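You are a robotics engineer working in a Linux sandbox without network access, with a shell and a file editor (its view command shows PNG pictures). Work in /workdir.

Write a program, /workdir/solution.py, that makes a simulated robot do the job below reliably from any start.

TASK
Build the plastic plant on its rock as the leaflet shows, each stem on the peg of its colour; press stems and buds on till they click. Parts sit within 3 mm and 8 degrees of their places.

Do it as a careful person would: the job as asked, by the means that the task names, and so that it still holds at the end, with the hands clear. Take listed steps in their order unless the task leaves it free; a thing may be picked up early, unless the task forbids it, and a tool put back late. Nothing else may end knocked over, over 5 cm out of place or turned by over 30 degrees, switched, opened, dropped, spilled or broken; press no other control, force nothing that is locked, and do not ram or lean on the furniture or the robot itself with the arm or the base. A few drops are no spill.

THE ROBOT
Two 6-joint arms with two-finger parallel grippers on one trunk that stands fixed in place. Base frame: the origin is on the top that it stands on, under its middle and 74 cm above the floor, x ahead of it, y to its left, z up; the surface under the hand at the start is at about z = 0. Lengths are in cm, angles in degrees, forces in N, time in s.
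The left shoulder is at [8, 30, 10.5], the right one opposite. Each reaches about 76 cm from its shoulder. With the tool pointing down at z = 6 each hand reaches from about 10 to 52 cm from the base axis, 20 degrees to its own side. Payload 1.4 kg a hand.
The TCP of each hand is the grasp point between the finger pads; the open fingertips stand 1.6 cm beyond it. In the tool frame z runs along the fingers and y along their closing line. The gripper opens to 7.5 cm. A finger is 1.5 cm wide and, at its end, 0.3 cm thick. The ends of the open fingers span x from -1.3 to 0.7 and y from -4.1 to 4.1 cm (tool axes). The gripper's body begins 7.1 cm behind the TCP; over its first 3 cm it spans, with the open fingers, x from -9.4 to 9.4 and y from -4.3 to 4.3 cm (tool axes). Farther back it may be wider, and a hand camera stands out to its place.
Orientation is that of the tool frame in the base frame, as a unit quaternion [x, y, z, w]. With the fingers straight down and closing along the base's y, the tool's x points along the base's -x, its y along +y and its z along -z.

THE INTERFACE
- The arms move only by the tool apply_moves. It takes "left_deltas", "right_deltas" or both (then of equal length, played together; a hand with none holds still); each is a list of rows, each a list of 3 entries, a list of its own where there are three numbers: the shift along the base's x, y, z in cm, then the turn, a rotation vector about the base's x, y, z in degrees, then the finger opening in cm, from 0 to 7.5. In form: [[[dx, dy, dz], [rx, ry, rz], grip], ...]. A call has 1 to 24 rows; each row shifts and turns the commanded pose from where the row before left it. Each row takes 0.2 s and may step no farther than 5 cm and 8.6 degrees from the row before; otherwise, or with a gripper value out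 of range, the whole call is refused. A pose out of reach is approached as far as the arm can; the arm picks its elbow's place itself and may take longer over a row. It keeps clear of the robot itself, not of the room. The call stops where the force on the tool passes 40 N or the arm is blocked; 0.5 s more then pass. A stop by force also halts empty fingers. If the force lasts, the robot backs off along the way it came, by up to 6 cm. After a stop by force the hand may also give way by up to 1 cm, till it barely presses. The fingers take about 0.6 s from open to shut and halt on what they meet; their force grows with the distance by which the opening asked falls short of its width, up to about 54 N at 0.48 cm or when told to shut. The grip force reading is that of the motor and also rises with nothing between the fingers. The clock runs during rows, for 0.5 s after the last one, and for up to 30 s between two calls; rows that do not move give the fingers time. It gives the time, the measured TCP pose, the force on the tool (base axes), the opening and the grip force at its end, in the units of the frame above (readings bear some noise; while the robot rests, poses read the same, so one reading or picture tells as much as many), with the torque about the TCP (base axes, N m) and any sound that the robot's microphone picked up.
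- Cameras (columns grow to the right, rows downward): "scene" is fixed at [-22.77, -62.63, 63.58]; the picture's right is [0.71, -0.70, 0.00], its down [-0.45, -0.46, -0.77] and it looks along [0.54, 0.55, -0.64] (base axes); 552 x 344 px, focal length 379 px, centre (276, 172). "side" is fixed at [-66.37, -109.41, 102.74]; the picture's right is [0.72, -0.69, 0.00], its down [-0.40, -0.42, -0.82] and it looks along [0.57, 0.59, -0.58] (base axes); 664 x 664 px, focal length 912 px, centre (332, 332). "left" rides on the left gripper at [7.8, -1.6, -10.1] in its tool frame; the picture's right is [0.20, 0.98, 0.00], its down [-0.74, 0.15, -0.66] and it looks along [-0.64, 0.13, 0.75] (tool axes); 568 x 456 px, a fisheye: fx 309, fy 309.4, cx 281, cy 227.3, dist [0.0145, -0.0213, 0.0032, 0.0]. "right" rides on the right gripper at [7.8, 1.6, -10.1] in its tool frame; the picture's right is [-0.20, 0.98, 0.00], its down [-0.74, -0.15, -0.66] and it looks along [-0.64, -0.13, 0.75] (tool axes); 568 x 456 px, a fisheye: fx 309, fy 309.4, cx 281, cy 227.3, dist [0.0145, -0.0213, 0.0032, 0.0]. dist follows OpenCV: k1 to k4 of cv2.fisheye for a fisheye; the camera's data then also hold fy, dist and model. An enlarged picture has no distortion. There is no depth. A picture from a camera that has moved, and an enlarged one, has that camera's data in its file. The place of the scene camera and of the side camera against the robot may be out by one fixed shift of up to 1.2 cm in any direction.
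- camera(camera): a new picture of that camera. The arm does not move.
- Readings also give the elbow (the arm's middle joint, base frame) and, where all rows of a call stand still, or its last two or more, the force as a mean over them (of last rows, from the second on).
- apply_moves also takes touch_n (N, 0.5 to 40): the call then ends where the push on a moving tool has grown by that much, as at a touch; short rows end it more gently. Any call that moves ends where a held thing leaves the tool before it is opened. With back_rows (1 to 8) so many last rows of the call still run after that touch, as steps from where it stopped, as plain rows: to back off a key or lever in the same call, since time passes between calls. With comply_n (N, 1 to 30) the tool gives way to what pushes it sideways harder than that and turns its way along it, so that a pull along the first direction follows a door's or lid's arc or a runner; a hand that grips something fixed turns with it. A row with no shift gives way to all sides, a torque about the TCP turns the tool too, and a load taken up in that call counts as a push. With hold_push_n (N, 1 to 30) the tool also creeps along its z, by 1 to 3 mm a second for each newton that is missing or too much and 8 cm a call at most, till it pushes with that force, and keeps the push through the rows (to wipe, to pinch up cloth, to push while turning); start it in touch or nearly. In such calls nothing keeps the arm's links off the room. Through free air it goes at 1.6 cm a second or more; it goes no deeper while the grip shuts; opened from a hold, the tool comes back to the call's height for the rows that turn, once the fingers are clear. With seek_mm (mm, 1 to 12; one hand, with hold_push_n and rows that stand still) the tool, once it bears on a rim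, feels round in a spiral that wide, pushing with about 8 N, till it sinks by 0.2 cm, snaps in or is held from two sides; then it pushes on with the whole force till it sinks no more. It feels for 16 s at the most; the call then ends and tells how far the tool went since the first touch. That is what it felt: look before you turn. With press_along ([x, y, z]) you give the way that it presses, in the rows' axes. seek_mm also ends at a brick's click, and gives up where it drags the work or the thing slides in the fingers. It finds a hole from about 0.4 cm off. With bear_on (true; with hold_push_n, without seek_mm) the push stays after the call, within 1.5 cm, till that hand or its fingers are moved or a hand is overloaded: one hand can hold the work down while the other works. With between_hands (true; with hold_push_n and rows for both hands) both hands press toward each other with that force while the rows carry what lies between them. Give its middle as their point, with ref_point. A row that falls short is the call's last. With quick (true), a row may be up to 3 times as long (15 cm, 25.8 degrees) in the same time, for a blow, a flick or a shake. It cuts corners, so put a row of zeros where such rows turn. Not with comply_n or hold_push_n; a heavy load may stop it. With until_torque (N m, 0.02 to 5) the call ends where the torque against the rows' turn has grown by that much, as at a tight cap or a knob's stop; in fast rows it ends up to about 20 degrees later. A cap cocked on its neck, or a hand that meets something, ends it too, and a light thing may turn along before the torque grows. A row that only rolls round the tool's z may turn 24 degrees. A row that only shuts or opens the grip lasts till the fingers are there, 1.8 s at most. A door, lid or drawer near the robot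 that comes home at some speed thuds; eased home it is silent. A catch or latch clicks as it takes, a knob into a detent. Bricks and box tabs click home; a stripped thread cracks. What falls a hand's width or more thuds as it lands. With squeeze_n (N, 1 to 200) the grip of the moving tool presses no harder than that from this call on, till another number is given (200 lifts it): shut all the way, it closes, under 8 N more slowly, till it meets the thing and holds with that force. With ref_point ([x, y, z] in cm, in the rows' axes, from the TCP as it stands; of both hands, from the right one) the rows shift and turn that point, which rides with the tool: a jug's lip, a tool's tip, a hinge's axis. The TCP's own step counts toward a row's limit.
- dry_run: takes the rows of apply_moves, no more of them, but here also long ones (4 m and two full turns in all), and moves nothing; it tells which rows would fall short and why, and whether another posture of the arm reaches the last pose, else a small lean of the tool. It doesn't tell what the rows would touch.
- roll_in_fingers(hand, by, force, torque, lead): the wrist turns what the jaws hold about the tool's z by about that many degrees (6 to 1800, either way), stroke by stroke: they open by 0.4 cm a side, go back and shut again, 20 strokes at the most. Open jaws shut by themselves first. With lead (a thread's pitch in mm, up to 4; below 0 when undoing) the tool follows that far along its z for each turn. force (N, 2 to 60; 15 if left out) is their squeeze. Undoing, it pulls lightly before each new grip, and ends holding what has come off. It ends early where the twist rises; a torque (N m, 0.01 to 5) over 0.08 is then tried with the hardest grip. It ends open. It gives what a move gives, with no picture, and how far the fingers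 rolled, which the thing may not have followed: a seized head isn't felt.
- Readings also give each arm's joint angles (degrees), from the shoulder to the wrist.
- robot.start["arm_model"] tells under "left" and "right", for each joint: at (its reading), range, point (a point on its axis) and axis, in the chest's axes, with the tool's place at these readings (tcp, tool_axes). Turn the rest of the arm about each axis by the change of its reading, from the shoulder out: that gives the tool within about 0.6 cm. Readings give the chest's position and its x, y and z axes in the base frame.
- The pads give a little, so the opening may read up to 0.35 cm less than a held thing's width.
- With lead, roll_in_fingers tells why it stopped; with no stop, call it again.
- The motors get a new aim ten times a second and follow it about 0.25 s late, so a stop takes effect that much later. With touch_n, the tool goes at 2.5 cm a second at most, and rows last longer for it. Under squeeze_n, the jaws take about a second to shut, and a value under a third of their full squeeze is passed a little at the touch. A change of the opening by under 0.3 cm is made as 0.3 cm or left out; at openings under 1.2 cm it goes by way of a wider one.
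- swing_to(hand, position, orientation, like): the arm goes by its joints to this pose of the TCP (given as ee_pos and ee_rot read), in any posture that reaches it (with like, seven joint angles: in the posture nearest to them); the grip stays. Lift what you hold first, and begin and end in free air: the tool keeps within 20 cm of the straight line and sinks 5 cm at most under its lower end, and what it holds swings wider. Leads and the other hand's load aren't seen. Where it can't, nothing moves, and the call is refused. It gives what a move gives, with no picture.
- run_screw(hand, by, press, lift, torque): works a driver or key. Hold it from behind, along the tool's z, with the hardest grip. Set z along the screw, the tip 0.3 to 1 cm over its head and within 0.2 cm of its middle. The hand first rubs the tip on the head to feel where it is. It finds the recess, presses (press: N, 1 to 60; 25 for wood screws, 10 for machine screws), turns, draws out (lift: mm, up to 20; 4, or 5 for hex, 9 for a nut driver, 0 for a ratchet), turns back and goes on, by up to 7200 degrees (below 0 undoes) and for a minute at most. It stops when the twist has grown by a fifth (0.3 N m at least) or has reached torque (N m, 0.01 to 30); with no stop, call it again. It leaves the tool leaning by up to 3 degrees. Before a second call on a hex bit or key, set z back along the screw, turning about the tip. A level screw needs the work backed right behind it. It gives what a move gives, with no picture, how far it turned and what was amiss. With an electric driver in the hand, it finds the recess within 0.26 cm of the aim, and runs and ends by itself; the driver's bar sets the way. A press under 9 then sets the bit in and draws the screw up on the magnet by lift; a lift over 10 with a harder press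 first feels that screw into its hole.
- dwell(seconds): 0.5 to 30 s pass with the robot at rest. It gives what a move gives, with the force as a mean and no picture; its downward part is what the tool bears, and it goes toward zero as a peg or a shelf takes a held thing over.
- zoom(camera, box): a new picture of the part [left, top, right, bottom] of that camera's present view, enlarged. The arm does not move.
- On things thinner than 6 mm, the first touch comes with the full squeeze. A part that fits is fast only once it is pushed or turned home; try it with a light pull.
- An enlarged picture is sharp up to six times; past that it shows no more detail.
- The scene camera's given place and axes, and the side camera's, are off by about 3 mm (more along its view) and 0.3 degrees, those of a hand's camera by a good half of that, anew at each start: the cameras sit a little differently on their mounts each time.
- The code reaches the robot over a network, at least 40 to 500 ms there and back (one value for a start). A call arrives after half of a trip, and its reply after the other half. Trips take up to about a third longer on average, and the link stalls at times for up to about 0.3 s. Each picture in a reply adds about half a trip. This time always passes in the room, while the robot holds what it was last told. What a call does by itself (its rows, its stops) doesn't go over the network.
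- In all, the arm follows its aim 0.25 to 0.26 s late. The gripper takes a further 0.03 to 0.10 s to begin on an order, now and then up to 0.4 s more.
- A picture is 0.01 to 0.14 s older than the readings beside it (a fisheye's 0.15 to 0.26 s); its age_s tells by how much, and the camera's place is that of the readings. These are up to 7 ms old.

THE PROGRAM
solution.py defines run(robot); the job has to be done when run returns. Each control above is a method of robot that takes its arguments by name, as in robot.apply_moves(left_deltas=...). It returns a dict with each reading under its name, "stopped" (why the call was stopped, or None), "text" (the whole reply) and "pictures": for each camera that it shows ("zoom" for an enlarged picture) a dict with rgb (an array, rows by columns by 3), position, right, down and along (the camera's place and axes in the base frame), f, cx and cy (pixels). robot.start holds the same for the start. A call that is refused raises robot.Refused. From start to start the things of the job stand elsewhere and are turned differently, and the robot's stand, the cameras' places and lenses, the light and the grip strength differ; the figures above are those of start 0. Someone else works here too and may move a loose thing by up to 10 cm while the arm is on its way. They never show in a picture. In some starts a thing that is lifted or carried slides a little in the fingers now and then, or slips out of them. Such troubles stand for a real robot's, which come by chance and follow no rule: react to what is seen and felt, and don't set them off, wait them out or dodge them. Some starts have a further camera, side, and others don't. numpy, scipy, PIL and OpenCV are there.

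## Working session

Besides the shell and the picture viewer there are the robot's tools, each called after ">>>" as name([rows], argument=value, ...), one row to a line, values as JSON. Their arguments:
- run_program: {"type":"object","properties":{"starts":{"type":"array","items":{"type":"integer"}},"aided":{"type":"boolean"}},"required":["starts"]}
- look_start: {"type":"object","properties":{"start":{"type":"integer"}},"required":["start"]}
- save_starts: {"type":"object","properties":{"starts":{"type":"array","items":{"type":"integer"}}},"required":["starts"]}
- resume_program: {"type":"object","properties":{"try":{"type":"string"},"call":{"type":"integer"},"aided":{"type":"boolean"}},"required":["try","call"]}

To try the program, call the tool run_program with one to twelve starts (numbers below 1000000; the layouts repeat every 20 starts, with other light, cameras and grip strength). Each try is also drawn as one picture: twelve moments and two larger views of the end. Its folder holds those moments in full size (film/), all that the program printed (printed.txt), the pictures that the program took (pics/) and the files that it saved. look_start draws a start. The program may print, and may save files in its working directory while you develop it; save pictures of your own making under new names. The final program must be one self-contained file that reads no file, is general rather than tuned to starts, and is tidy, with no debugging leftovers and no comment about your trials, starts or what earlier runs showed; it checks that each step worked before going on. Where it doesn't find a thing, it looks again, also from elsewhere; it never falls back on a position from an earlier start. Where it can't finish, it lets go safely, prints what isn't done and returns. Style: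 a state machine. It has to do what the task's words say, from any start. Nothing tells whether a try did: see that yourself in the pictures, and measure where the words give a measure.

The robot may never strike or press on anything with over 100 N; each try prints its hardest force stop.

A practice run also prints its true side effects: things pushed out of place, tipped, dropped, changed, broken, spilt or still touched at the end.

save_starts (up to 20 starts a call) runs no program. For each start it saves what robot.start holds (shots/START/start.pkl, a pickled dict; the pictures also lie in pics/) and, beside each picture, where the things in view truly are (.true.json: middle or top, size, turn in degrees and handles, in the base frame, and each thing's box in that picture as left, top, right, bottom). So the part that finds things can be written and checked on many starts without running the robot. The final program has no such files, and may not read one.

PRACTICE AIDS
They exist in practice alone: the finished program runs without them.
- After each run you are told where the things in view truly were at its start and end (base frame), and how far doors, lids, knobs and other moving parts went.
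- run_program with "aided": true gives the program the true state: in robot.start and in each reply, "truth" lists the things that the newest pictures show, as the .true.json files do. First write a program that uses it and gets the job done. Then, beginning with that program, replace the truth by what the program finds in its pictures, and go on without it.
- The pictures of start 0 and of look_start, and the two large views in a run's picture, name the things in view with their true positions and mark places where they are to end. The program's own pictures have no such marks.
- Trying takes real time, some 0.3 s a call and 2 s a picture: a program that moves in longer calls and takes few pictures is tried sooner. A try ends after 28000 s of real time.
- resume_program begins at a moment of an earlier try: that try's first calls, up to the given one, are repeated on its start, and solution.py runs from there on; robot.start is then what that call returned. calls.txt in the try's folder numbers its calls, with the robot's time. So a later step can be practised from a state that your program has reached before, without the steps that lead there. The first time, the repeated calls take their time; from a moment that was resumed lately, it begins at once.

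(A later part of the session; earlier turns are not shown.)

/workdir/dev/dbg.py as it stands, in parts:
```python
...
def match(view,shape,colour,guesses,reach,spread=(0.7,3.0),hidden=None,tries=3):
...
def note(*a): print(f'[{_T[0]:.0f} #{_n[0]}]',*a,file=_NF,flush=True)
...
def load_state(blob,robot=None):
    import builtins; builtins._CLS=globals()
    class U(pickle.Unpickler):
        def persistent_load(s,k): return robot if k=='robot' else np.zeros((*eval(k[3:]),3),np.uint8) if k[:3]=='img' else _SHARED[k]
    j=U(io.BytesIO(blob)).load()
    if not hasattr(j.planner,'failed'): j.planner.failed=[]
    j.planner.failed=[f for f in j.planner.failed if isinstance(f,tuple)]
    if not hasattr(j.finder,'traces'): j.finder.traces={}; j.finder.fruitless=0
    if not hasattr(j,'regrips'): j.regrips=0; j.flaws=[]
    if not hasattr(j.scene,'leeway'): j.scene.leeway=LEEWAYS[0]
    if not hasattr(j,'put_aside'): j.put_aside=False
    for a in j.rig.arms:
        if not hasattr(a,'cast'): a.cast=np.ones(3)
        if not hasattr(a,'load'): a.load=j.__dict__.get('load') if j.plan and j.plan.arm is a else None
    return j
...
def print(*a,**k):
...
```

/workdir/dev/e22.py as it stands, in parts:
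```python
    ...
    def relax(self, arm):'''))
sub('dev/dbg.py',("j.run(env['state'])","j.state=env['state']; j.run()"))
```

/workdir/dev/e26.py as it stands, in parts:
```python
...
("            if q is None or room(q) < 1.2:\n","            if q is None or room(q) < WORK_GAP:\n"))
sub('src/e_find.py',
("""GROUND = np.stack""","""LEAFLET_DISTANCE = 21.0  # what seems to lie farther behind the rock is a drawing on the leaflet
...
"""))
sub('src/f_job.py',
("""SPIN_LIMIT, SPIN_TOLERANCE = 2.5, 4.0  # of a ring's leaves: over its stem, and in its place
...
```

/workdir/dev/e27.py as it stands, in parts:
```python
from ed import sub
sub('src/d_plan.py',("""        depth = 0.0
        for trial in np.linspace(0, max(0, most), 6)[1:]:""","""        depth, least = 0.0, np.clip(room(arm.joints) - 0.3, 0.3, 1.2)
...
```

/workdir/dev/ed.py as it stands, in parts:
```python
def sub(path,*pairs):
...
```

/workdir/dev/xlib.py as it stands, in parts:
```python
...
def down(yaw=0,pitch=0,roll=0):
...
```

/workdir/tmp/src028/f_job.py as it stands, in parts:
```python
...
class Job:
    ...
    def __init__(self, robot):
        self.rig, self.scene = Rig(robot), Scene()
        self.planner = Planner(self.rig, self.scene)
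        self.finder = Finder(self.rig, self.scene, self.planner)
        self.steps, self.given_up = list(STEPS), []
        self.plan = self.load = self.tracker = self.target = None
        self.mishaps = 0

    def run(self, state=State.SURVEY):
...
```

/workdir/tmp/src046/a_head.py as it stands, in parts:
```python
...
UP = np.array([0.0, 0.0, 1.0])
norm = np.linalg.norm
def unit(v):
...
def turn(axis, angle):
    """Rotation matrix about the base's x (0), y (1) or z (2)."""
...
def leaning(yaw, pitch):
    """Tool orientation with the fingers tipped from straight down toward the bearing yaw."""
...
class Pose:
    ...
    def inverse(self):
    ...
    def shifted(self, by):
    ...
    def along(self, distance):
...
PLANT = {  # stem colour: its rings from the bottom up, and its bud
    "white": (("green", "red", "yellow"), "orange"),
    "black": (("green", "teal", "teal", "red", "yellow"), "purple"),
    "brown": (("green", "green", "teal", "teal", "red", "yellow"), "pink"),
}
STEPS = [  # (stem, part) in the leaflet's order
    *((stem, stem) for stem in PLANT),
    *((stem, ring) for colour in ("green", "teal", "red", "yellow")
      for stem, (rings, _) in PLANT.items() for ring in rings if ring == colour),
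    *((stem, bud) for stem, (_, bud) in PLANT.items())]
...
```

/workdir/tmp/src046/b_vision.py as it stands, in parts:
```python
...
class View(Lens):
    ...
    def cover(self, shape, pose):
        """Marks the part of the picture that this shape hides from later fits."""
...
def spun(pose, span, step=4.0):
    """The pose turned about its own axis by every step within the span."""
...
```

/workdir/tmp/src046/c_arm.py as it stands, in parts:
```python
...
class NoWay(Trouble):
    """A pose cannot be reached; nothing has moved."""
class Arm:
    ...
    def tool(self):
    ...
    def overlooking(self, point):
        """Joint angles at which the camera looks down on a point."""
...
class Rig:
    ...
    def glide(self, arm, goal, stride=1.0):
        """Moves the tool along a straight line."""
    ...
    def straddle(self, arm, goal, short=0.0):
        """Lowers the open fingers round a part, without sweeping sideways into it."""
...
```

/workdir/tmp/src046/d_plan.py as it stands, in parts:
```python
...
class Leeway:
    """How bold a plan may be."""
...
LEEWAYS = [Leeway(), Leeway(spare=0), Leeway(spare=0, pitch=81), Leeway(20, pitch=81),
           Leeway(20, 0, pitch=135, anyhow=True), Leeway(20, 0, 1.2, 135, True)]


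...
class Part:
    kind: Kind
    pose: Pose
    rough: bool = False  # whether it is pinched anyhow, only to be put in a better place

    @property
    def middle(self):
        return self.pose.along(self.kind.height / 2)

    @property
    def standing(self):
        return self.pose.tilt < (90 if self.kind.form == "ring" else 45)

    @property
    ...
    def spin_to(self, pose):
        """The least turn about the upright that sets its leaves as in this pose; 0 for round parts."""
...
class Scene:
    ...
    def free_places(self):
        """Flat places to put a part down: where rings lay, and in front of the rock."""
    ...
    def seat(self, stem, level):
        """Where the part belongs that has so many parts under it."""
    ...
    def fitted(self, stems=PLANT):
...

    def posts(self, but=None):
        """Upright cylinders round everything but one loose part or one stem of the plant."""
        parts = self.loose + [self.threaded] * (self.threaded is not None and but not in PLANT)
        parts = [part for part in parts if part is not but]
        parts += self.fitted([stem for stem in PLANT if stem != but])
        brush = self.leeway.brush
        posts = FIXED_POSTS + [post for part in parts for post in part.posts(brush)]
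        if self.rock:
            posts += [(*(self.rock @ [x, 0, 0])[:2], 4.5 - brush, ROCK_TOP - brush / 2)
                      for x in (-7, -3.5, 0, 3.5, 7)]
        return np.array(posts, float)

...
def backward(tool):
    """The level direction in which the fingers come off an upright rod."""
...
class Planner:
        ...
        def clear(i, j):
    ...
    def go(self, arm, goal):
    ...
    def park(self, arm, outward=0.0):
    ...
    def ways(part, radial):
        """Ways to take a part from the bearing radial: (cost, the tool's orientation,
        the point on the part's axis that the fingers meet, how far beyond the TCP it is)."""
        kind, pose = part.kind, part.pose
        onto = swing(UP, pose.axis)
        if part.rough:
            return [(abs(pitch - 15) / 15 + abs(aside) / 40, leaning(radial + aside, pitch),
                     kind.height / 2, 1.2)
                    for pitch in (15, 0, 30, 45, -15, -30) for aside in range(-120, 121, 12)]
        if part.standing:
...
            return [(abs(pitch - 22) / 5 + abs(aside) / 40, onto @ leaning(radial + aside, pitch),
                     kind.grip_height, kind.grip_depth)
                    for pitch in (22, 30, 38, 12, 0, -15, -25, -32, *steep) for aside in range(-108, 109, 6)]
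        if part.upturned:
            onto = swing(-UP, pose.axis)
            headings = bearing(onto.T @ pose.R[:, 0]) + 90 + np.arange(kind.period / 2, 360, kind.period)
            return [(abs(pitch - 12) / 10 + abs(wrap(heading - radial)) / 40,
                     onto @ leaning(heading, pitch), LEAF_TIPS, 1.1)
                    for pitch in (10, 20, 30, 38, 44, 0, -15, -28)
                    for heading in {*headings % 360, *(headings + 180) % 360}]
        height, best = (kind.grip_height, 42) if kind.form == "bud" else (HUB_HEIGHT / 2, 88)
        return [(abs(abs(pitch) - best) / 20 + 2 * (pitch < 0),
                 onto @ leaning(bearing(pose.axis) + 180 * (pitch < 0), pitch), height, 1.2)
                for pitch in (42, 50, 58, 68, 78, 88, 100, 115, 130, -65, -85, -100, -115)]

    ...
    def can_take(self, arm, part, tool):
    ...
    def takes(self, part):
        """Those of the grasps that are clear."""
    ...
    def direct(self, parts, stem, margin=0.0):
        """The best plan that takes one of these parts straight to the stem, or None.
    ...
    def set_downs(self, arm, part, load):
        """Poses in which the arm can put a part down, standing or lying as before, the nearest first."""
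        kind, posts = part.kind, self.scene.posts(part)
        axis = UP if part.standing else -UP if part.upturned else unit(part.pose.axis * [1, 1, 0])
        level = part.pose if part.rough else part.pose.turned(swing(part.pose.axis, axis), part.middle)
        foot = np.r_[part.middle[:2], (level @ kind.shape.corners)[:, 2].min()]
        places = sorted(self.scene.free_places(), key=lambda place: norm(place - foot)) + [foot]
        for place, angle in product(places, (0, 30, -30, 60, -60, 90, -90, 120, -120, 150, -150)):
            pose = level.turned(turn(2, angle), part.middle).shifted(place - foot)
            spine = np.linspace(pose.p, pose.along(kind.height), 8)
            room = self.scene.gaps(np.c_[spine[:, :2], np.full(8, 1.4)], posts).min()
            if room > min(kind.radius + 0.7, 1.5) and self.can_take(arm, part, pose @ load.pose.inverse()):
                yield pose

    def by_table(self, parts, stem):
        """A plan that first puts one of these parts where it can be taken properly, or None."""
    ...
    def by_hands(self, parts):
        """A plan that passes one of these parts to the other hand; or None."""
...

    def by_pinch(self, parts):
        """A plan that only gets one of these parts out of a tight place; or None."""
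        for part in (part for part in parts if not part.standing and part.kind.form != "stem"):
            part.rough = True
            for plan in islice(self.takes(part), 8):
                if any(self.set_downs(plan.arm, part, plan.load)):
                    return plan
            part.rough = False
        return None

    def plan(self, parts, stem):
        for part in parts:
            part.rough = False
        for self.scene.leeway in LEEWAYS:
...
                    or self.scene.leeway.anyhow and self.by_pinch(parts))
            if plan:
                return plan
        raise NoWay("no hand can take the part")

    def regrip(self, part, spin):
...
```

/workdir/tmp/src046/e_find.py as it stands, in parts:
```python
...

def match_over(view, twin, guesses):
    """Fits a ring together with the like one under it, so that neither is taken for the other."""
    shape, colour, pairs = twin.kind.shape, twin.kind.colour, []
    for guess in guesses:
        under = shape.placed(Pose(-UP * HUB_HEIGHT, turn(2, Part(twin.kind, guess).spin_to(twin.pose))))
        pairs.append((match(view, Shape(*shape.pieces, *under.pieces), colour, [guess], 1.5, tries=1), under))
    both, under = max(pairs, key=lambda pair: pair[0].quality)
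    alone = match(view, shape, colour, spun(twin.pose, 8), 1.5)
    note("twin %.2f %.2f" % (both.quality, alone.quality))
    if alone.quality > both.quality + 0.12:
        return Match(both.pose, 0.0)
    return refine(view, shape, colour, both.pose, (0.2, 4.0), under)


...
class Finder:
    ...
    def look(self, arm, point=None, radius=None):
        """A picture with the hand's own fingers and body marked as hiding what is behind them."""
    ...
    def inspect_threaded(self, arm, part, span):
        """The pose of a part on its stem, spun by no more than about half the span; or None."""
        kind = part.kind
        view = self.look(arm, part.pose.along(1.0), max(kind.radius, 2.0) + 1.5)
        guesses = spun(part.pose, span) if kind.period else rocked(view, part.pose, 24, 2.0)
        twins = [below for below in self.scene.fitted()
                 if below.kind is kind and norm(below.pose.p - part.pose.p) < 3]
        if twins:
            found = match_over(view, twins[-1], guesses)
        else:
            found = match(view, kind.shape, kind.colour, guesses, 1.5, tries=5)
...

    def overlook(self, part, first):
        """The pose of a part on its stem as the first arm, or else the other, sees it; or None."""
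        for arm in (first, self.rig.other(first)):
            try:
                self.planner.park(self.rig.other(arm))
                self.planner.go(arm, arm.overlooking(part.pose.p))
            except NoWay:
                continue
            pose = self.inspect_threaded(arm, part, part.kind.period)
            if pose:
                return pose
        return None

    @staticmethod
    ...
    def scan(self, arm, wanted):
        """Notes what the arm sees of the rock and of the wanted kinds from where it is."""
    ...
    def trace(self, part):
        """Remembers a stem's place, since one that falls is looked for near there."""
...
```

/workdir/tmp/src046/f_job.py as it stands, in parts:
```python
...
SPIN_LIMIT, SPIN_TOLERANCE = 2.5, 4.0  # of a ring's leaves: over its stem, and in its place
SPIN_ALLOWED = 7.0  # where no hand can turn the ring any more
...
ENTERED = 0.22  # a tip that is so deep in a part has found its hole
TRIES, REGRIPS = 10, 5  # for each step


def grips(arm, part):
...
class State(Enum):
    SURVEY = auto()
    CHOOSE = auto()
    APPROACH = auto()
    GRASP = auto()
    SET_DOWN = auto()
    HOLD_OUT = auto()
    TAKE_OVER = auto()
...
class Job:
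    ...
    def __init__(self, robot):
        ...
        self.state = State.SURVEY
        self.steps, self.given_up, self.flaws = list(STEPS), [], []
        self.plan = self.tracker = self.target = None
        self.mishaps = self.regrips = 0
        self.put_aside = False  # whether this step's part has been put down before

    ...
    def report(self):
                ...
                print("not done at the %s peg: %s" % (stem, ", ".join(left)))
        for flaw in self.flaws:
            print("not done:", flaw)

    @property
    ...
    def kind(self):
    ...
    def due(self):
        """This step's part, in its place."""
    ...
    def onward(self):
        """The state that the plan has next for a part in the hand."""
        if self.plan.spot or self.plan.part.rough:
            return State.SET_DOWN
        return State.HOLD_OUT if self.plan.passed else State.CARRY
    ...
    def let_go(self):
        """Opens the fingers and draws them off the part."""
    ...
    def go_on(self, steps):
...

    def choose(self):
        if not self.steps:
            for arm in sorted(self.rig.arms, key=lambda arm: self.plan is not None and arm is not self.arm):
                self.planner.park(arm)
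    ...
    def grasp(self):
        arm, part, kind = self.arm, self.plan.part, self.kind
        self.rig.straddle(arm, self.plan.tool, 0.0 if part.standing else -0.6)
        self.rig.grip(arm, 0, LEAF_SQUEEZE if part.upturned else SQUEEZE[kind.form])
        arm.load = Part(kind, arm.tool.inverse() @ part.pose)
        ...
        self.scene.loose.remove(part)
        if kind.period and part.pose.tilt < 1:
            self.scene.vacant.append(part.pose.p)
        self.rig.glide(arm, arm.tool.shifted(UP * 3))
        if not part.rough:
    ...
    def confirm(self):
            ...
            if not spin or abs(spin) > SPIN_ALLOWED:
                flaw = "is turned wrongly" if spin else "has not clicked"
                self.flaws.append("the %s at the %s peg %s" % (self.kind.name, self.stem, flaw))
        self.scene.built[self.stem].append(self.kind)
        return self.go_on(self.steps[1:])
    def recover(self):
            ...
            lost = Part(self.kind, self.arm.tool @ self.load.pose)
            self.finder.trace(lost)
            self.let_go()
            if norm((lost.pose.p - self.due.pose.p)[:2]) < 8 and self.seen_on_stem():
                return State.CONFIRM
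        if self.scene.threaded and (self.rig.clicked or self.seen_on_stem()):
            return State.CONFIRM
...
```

```bash
cd /workdir/dev; cat > e28.py <<'EOF'
from ed import sub
sub('src/d_plan.py',
("""           Leeway(20, 0, pitch=135, anyhow=True), Leeway(20, 0, 1.2, 135, True)]
""","""           *(Leeway(20, 0, brush, 135, True) for brush in (0, 0.6, 1.2, 2.0))]
"""),
("""    rough: bool = False  # whether it is pinched anyhow, only to be put in a better place
""","""    rough: bool = False  # whether it is pinched anyhow, only to be put in a better place
    way_out: np.ndarray = None  # the shift that takes it from under the plant's leaves, if it lies there
"""),
("""    def posts(self, but=None):
        \"\"\"Upright cylinders round everything""","""    def way_out(self, part):
        \"\"\"The level shift that takes a loose part out from under the plant's leaves; None if it lies clear.\"\"\"
        x, y, _ = self.rock.inverse() @ part.middle
        away = self.rock.R @ unit(np.array([x - np.clip(x, -7, 7), y, 0]))
        pairs = list(product(part.posts(0), [post for fitted in self.fitted() for post in fitted.posts(0)]))
        for distance in np.arange(0, 8, 0.5):
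            if all(norm(own[:2] + away[:2] * distance - other[:2]) > own[2] + other[2] + 0.8
                   for own, other in pairs):
                break
        return away * distance if distance else None

    def posts(self, but=None):
        \"\"\"Upright cylinders round everything"""),
("""        if part.standing:
            steep = (50, 58, 61) if kind.period and pose.p[2] > 3 else ()
            return [(abs(pitch - 22) / 5 + abs(aside) / 40, onto @ leaning(radial + aside, pitch),
                     kind.grip_height, kind.grip_depth)
""","""        if part.standing:
            steep, depth = (50, 58, 61) if kind.period and pose.p[2] > 3 else (), kind.grip_depth
            if part.way_out is not None:
                steep, depth = (44, 50), 1.25
            return [(abs(pitch - 22) / 5 + abs(aside) / 40, onto @ leaning(radial + aside, pitch),
                     kind.grip_height, depth)
"""),
("""    def by_pinch(self, parts):
        \"\"\"A plan that only gets one of these parts out of a tight place; or None.\"\"\"
        for part in (part for part in parts if not part.standing and part.kind.form != "stem"):
            part.rough = True
            for plan in islice(self.takes(part), 8):
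                if any(self.set_downs(plan.arm, part, plan.load)):
                    return plan
            part.rough = False
        return None

    def plan(self, parts, stem):
        for part in parts:
            part.rough = False
        for self.scene.leeway in LEEWAYS:
            plan = (self.direct(parts, stem) or self.by_table(parts, stem) or self.by_hands(parts)
                    or self.scene.leeway.anyhow and self.by_pinch(parts))
            if plan:
                return plan
        raise NoWay("no hand can take the part")
""","""    def clearing(self, part):
        \"\"\"A plan that only moves a part from a tight place into the open; or None.\"\"\"
        for plan in islice(self.takes(part), 8):
            if part.way_out is None or self.can_take(plan.arm, part, plan.tool.shifted(part.way_out + UP)):
                plan.spot = next(self.set_downs(plan.arm, part, plan.load), None)
                if plan.spot:
                    return plan
        return None

    def by_pinch(self, parts):
        \"\"\"A plan to clear one of these parts that pinches it anyhow, if the leeway allows; or None.\"\"\"
        for part in parts:
            part.rough = self.scene.leeway.anyhow and not part.standing and part.kind.form != "stem"
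            plan = part.rough and self.clearing(part)
            if plan:
                return plan
            part.rough = False
        return None

    def plan(self, parts, stem):
        \"\"\"The least bold plan. A part under the leaves is got out first, before more leaves cover it.\"\"\"
        for part in parts:
            part.rough, part.way_out = False, self.scene.way_out(part)
        covered = [part for part in parts if part.way_out is not None]
        for part, self.scene.leeway in product(covered, LEEWAYS[3:]):
            plan = self.clearing(part) or self.by_pinch([part])
            if plan:
                return plan
        parts = [part for part in parts if part not in covered]
        for self.scene.leeway in LEEWAYS:
            plan = (self.direct(parts, stem) or self.by_table(parts, stem) or self.by_hands(parts)
                    or self.by_pinch(parts))
            if plan:
                return plan
        raise NoWay("no hand can take the part")
"""),
("""        places = sorted(self.scene.free_places(), key=lambda place: norm(place - foot)) + [foot]
""","""        places = sorted(self.scene.free_places(), key=lambda place: norm(place - foot))
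        places += [foot] * (part.way_out is None)
"""))
sub('src/e_find.py',
("""    def overlook(self, part, first):
        \"\"\"The pose of a part on its stem as the first arm, or else the other, sees it; or None.\"\"\"
        for arm in (first, self.rig.other(first)):
            try:
                self.planner.park(self.rig.other(arm))
                self.planner.go(arm, arm.overlooking(part.pose.p))
            except NoWay:
                continue
            pose = self.inspect_threaded(arm, part, part.kind.period)
            if pose:
                return pose
        return None
""","""    def visit(self, arm, posture):
        \"\"\"Takes the arm to a posture to look from; returns whether there was a way.\"\"\"
        try:
            self.planner.park(self.rig.other(arm))
            self.planner.go(arm, posture)
        except NoWay:
            return False
        return True

    def overlook(self, part, first):
        \"\"\"The pose of a part on its stem as the first arm, or else the other, sees it; or None.\"\"\"
        for arm in (first, self.rig.other(first)):
            if self.visit(arm, arm.overlooking(part.pose.p)):
                pose = self.inspect_threaded(arm, part, part.kind.period)
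                if pose:
                    return pose
        return None

    def inspect_rings(self, arm, stem):
        \"\"\"How far each ring on a stem is turned from its place, by level. The stem is fitted from the top down.\"\"\"
        parts, spins = self.scene.fitted([stem]), {}
        view = self.look(arm, parts[0].pose.along(0.9 * len(parts) + 1), 0.7 * len(parts) + 3.5)
        shift, reach = np.zeros(3), 1.5
        for level in range(len(parts) - 1, 0, -1):
            part, under = parts[level], parts[level - 1]
            guesses = spun(part.pose.shifted(shift), part.kind.period)
            if under.kind is part.kind:
                found = match_over(view, Part(under.kind, under.pose.shifted(shift)), guesses, reach)
            else:
                found = match(view, part.kind.shape, part.kind.colour, guesses, reach, (reach / 2, 2.0), tries=5)
            note("ring", stem, level, part.kind.colour, "%.2f" % found.quality, found.pose.p - part.pose.p, "spin %.0f" % part.spin_to(found.pose))
            if found.quality > 0.55:
                spins[level], shift, reach = part.spin_to(found.pose), found.pose.p - part.pose.p, 0.4
            view.cover(part.kind.shape, found.pose if level in spins else part.pose.shifted(shift))
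        return spins

    def turned_rings(self, stem, least):
        \"\"\"The turns of those rings on a stem, by level, that all looks show turned by more than least.\"\"\"
        place, looks, turned = self.scene.seat(stem, 2).p, [], {}
        for arm in sorted(self.rig.arms, key=lambda arm: norm(arm.base - place)):
            arm.opening = 7.5
            if self.visit(arm, arm.overlooking(place)):
                looks.append(self.inspect_rings(arm, stem))
                spins = {level: min((look[level] for look in looks if level in look), key=abs)
                         for level in set().union(*looks)}
                turned = {level: spin for level, spin in spins.items() if abs(spin) > least}
                if not turned and len(spins) == len(self.scene.built[stem]) - 1:
                    break
        return turned
"""),
("""            try:
                self.planner.park(self.rig.other(arm))
                self.planner.go(arm, posture)
            except NoWay:
                continue
            self.scan(arm, wanted)
""","""            if not self.visit(arm, posture):
                continue
            self.scan(arm, wanted)
"""),
("def match_over(view, twin, guesses):","def match_over(view, twin, guesses, reach):"),
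("colour, [guess], 1.5, tries=1), under))","colour, [guess], reach, tries=1), under))"),
("spun(twin.pose, 8), 1.5)","spun(twin.pose, 8), reach)"),
("match_over(view, twins[-1], guesses)","match_over(view, twins[-1], guesses, 1.5)"))
sub('src/f_job.py',
("""    CHOOSE = auto()
""","""    REVIEW = auto()
    CHOOSE = auto()
"""),
("""        self.steps, self.given_up, self.flaws = list(STEPS), [], []
""","""        self.steps, self.given_up = list(STEPS), []
        self.flaws = {}     # what is wrong with the fitted parts, by stem and level
        self.suspect = []   # stems whose rings may have been knocked round
"""),
("self.mishaps = self.regrips = 0\n","self.mishaps = self.regrips = self.retakes = 0\n"),
("""TRIES, REGRIPS = 10, 5  # for each step
""","""TRIES, REGRIPS = 10, 5  # for each step
RETAKES = 8  # of rings that were knocked round, in the whole job
"""),
("""        for flaw in self.flaws:
            print("not done:", flaw)
""","""        for (stem, level), flaw in self.flaws.items():
            print("not done at the %s peg: the %s %s" % (stem, self.scene.built[stem][level].name, flaw))
"""),
("""    def choose(self):
        if not self.steps:
""","""    def review(self):
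        \"\"\"Looks over a stem's rings, and takes up its last step again if the top one has been turned.\"\"\"
        stem = self.suspect.pop()
        built = self.scene.built[stem]
        turned = self.finder.turned_rings(stem, SPIN_TOLERANCE) if len(built) > 1 else {}
        self.flaws.update({(stem, level): "is turned wrongly"
                           for level, spin in turned.items() if abs(spin) > SPIN_ALLOWED})
        spin = turned.get(len(built) - 1)
        if spin is None or self.retakes == RETAKES:
            return State.CHOOSE
        self.retakes += 1
        self.go_on([(stem, built.pop().colour)] + self.steps)
        self.flaws.pop((stem, len(built)), None)
        self.scene.threaded = Part(self.kind, self.due.pose.turned(turn(2, spin)))
        return State.CONFIRM

    def choose(self):
        if self.suspect:
            return State.REVIEW
        if not self.steps:
"""),
("""        self.rig.straddle(arm, self.plan.tool, 0.0 if part.standing else -0.6)
""","""        if part.way_out is None:
            self.rig.straddle(arm, self.plan.tool, 0.0 if part.standing else -0.6)
        else:
            self.suspect = list(PLANT)
            self.rig.glide(arm, self.plan.tool.shifted(backward(self.plan.tool) * 2 + UP * 1.5))
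            self.rig.glide(arm, self.plan.tool.shifted(UP * -0.2), 0.4)
"""),
("""        if kind.period and part.pose.tilt < 1:
            self.scene.vacant.append(part.pose.p)
""","""        if part.way_out is not None:
            for shift in (UP * 0.8, part.way_out):
                self.rig.glide(arm, arm.tool.shifted(shift), 0.6)
        elif kind.period and part.pose.tilt < 1:
            self.scene.vacant.append(part.pose.p)
"""),
("""        if self.plan.spot or self.plan.part.rough:
""","""        if self.plan.spot:
"""),
("""                flaw = "is turned wrongly" if spin else "has not clicked"
                self.flaws.append("the %s at the %s peg %s" % (self.kind.name, self.stem, flaw))
""","""                level = len(self.scene.built[self.stem])
                self.flaws[self.stem, level] = "is turned wrongly" if spin else "has not clicked"
"""),
("""            self.finder.trace(lost)
            self.let_go()
""","""            self.finder.trace(lost)
            if norm((lost.pose.p - self.scene.rock.p)[:2]) < 18:
                self.suspect = list(PLANT)
            self.let_go()
"""))
sub('dev/dbg.py',("    if not hasattr(j,'put_aside')","    if not hasattr(j,'suspect'): j.suspect=[]; j.retakes=0; j.flaws={}\n    if not hasattr(j,'put_aside')"))
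EOF
python3 e28.py; grep -n "part.rough |= " ../src/f_job.py; grep -n "rough" ../src/f_job.py
```

```text
320:        part.rough |= part.upturned and not self.holding()
125:    least = 0.9 if part.rough else max(0.15, part.grip_width - 0.4 - 2.0 * part.upturned)
320:        part.rough |= part.upturned and not self.holding()
336:        if not part.rough:
398:            self.mishaps += part.rough or self.put_aside
```

```bash
cd /workdir; ls; cmp solution.py tmp/final_046.py && echo same; wc -l src/*.py; diff -r src tmp/src046 | head -400
```

```text
b.sh
dev
final.sh
pics
runs
shots
solution.py
src
start0
tmp
same
   220 src/a_head.py
   251 src/b_vision.py
   330 src/c_arm.py
   607 src/d_plan.py
   398 src/e_find.py
   572 src/f_job.py
  2378 total
diff -r src/d_plan.py tmp/src046/d_plan.py
26c26
<            *(Leeway(20, 0, brush, 135, True) for brush in (0, 0.6, 1.2, 2.0))]
---
>            Leeway(20, 0, pitch=135, anyhow=True), Leeway(20, 0, 1.2, 135, True)]
34d33
<     way_out: np.ndarray = None  # the shift that takes it from under the plant's leaves, if it lies there
122,132d120
<     def way_out(self, part):
<         """The level shift that takes a loose part out from under the plant's leaves; None if it lies clear."""
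<         x, y, _ = self.rock.inverse() @ part.middle
<         away = self.rock.R @ unit(np.array([x - np.clip(x, -7, 7), y, 0]))
<         pairs = list(product(part.posts(0), [post for fitted in self.fitted() for post in fitted.posts(0)]))
<         for distance in np.arange(0, 8, 0.5):
<             if all(norm(own[:2] + away[:2] * distance - other[:2]) > own[2] + other[2] + 0.8
<                    for own, other in pairs):
<                 break
<         return away * distance if distance else None
< 
423,425c411
<             steep, depth = (50, 58, 61) if kind.period and pose.p[2] > 3 else (), kind.grip_depth
<             if part.way_out is not None:
<                 steep, depth = (44, 50), 1.25
---
>             steep = (50, 58, 61) if kind.period and pose.p[2] > 3 else ()
427c413
<                      kind.grip_height, depth)
---
>                      kind.grip_height, kind.grip_depth)
499,500c485
<         places = sorted(self.scene.free_places(), key=lambda place: norm(place - foot))
<         places += [foot] * (part.way_out is None)
---
>         places = sorted(self.scene.free_places(), key=lambda place: norm(place - foot)) + [foot]
555,563d539
<     def clearing(self, part):
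<         """A plan that only moves a part from a tight place into the open; or None."""
<         for plan in islice(self.takes(part), 8):
<             if part.way_out is None or self.can_take(plan.arm, part, plan.tool.shifted(part.way_out + UP)):
<                 plan.spot = next(self.set_downs(plan.arm, part, plan.load), None)
<                 if plan.spot:
<                     return plan
<         return None
< 
565,570c541,546
<         """A plan to clear one of these parts that pinches it anyhow, if the leeway allows; or None."""
<         for part in parts:
<             part.rough = self.scene.leeway.anyhow and not part.standing and part.kind.form != "stem"
<             plan = part.rough and self.clearing(part)
<             if plan:
<                 return plan
---
>         """A plan that only gets one of these parts out of a tight place; or None."""
>         for part in (part for part in parts if not part.standing and part.kind.form != "stem"):
>             part.rough = True
>             for plan in islice(self.takes(part), 8):
>                 if any(self.set_downs(plan.arm, part, plan.load)):
>                     return plan
575d550
<         """The least bold plan. A part under the leaves is got out first, before more leaves cover it."""
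577,583c552
<             part.rough, part.way_out = False, self.scene.way_out(part)
<         covered = [part for part in parts if part.way_out is not None]
<         for part, self.scene.leeway in product(covered, LEEWAYS[3:]):
<             plan = self.clearing(part) or self.by_pinch([part])
<             if plan:
<                 return plan
<         parts = [part for part in parts if part not in covered]
---
>             part.rough = False
586c555
<                     or self.by_pinch(parts))
---
>                     or self.scene.leeway.anyhow and self.by_pinch(parts))
diff -r src/e_find.py tmp/src046/e_find.py
115c115
< def match_over(view, twin, guesses, reach):
---
> def match_over(view, twin, guesses):
120c120
<         pairs.append((match(view, Shape(*shape.pieces, *under.pieces), colour, [guess], reach, tries=1), under))
---
>         pairs.append((match(view, Shape(*shape.pieces, *under.pieces), colour, [guess], 1.5, tries=1), under))
122c122
<     alone = match(view, shape, colour, spun(twin.pose, 8), reach)
---
>     alone = match(view, shape, colour, spun(twin.pose, 8), 1.5)
239c239
<             found = match_over(view, twins[-1], guesses, 1.5)
---
>             found = match_over(view, twins[-1], guesses)
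246,254d245
<     def visit(self, arm, posture):
<         """Takes the arm to a posture to look from; returns whether there was a way."""
<         try:
<             self.planner.park(self.rig.other(arm))
<             self.planner.go(arm, posture)
<         except NoWay:
<             return False
<         return True
< 
258,261c249,256
<             if self.visit(arm, arm.overlooking(part.pose.p)):
<                 pose = self.inspect_threaded(arm, part, part.kind.period)
<                 if pose:
<                     return pose
---
>             try:
>                 self.planner.park(self.rig.other(arm))
>                 self.planner.go(arm, arm.overlooking(part.pose.p))
>             except NoWay:
>                 continue
>             pose = self.inspect_threaded(arm, part, part.kind.period)
>             if pose:
>                 return pose
264,295d258
<     def inspect_rings(self, arm, stem):
<         """How far each ring on a stem is turned from its place, by level. The stem is fitted from the top down."""
<         parts, spins = self.scene.fitted([stem]), {}
<         view = self.look(arm, parts[0].pose.along(0.9 * len(parts) + 1), 0.7 * len(parts) + 3.5)
<         shift, reach = np.zeros(3), 1.5
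<         for level in range(len(parts) - 1, 0, -1):
<             part, under = parts[level], parts[level - 1]
<             guesses = spun(part.pose.shifted(shift), part.kind.period)
<             if under.kind is part.kind:
<                 found = match_over(view, Part(under.kind, under.pose.shifted(shift)), guesses, reach)
<             else:
<                 found = match(view, part.kind.shape, part.kind.colour, guesses, reach, (reach / 2, 2.0), tries=5)
<             note("ring", stem, level, part.kind.colour, "%.2f" % found.quality, found.pose.p - part.pose.p, "spin %.0f" % part.spin_to(found.pose))
<             if found.quality > 0.55:
<                 spins[level], shift, reach = part.spin_to(found.pose), found.pose.p - part.pose.p, 0.4
<             view.cover(part.kind.shape, found.pose if level in spins else part.pose.shifted(shift))
<         return spins
< 
<     def turned_rings(self, stem, least):
<         """The turns of those rings on a stem, by level, that all looks show turned by more than least."""
<         place, looks, turned = self.scene.seat(stem, 2).p, [], {}
<         for arm in sorted(self.rig.arms, key=lambda arm: norm(arm.base - place)):
<             arm.opening = 7.5
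<             if self.visit(arm, arm.overlooking(place)):
<                 looks.append(self.inspect_rings(arm, stem))
<                 spins = {level: min((look[level] for look in looks if level in look), key=abs)
<                          for level in set().union(*looks)}
<                 turned = {level: spin for level, spin in spins.items() if abs(spin) > least}
<                 if not turned and len(spins) == len(self.scene.built[stem]) - 1:
<                     break
<         return turned
< 
380c343,346
<             if not self.visit(arm, posture):
---
>             try:
>                 self.planner.park(self.rig.other(arm))
>                 self.planner.go(arm, posture)
>             except NoWay:
diff -r src/f_job.py tmp/src046/f_job.py
120d119
< RETAKES = 8  # of rings that were knocked round, in the whole job
131d129
<     REVIEW = auto()
159,161c157
<         self.steps, self.given_up = list(STEPS), []
<         self.flaws = {}     # what is wrong with the fitted parts, by stem and level
<         self.suspect = []   # stems whose rings may have been knocked round
---
>         self.steps, self.given_up, self.flaws = list(STEPS), [], []
163c159
<         self.mishaps = self.regrips = self.retakes = 0
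---
>         self.mishaps = self.regrips = 0
183,184c179,180
<         for (stem, level), flaw in self.flaws.items():
<             print("not done at the %s peg: the %s %s" % (stem, self.scene.built[stem][level].name, flaw))
---
>         for flaw in self.flaws:
>             print("not done:", flaw)
216c212
<         if self.plan.spot:
---
>         if self.plan.spot or self.plan.part.rough:
258,273d253
<     def review(self):
<         """Looks over a stem's rings, and takes up its last step again if the top one has been turned."""
<         stem = self.suspect.pop()
<         built = self.scene.built[stem]
<         turned = self.finder.turned_rings(stem, SPIN_TOLERANCE) if len(built) > 1 else {}
<         self.flaws.update({(stem, level): "is turned wrongly"
<                            for level, spin in turned.items() if abs(spin) > SPIN_ALLOWED})
<         spin = turned.get(len(built) - 1)
<         if spin is None or self.retakes == RETAKES:
<             return State.CHOOSE
<         self.retakes += 1
<         self.go_on([(stem, built.pop().colour)] + self.steps)
<         self.flaws.pop((stem, len(built)), None)
<         self.scene.threaded = Part(self.kind, self.due.pose.turned(turn(2, spin)))
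<         return State.CONFIRM
< 
275,276d254
<         if self.suspect:
<             return State.REVIEW
312,317c290
<         if part.way_out is None:
<             self.rig.straddle(arm, self.plan.tool, 0.0 if part.standing else -0.6)
<         else:
<             self.suspect = list(PLANT)
<             self.rig.glide(arm, self.plan.tool.shifted(backward(self.plan.tool) * 2 + UP * 1.5))
<             self.rig.glide(arm, self.plan.tool.shifted(UP * -0.2), 0.4)
---
>         self.rig.straddle(arm, self.plan.tool, 0.0 if part.standing else -0.6)
330,333c303
<         if part.way_out is not None:
<             for shift in (UP * 0.8, part.way_out):
<                 self.rig.glide(arm, arm.tool.shifted(shift), 0.6)
<         elif kind.period and part.pose.tilt < 1:
---
>         if kind.period and part.pose.tilt < 1:
529,530c499,500
<                 level = len(self.scene.built[self.stem])
<                 self.flaws[self.stem, level] = "is turned wrongly" if spin else "has not clicked"
---
>                 flaw = "is turned wrongly" if spin else "has not clicked"
>                 self.flaws.append("the %s at the %s peg %s" % (self.kind.name, self.stem, flaw))
550,551d519
<             if norm((lost.pose.p - self.scene.rock.p)[:2]) < 18:
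<                 self.suspect = list(PLANT)
```

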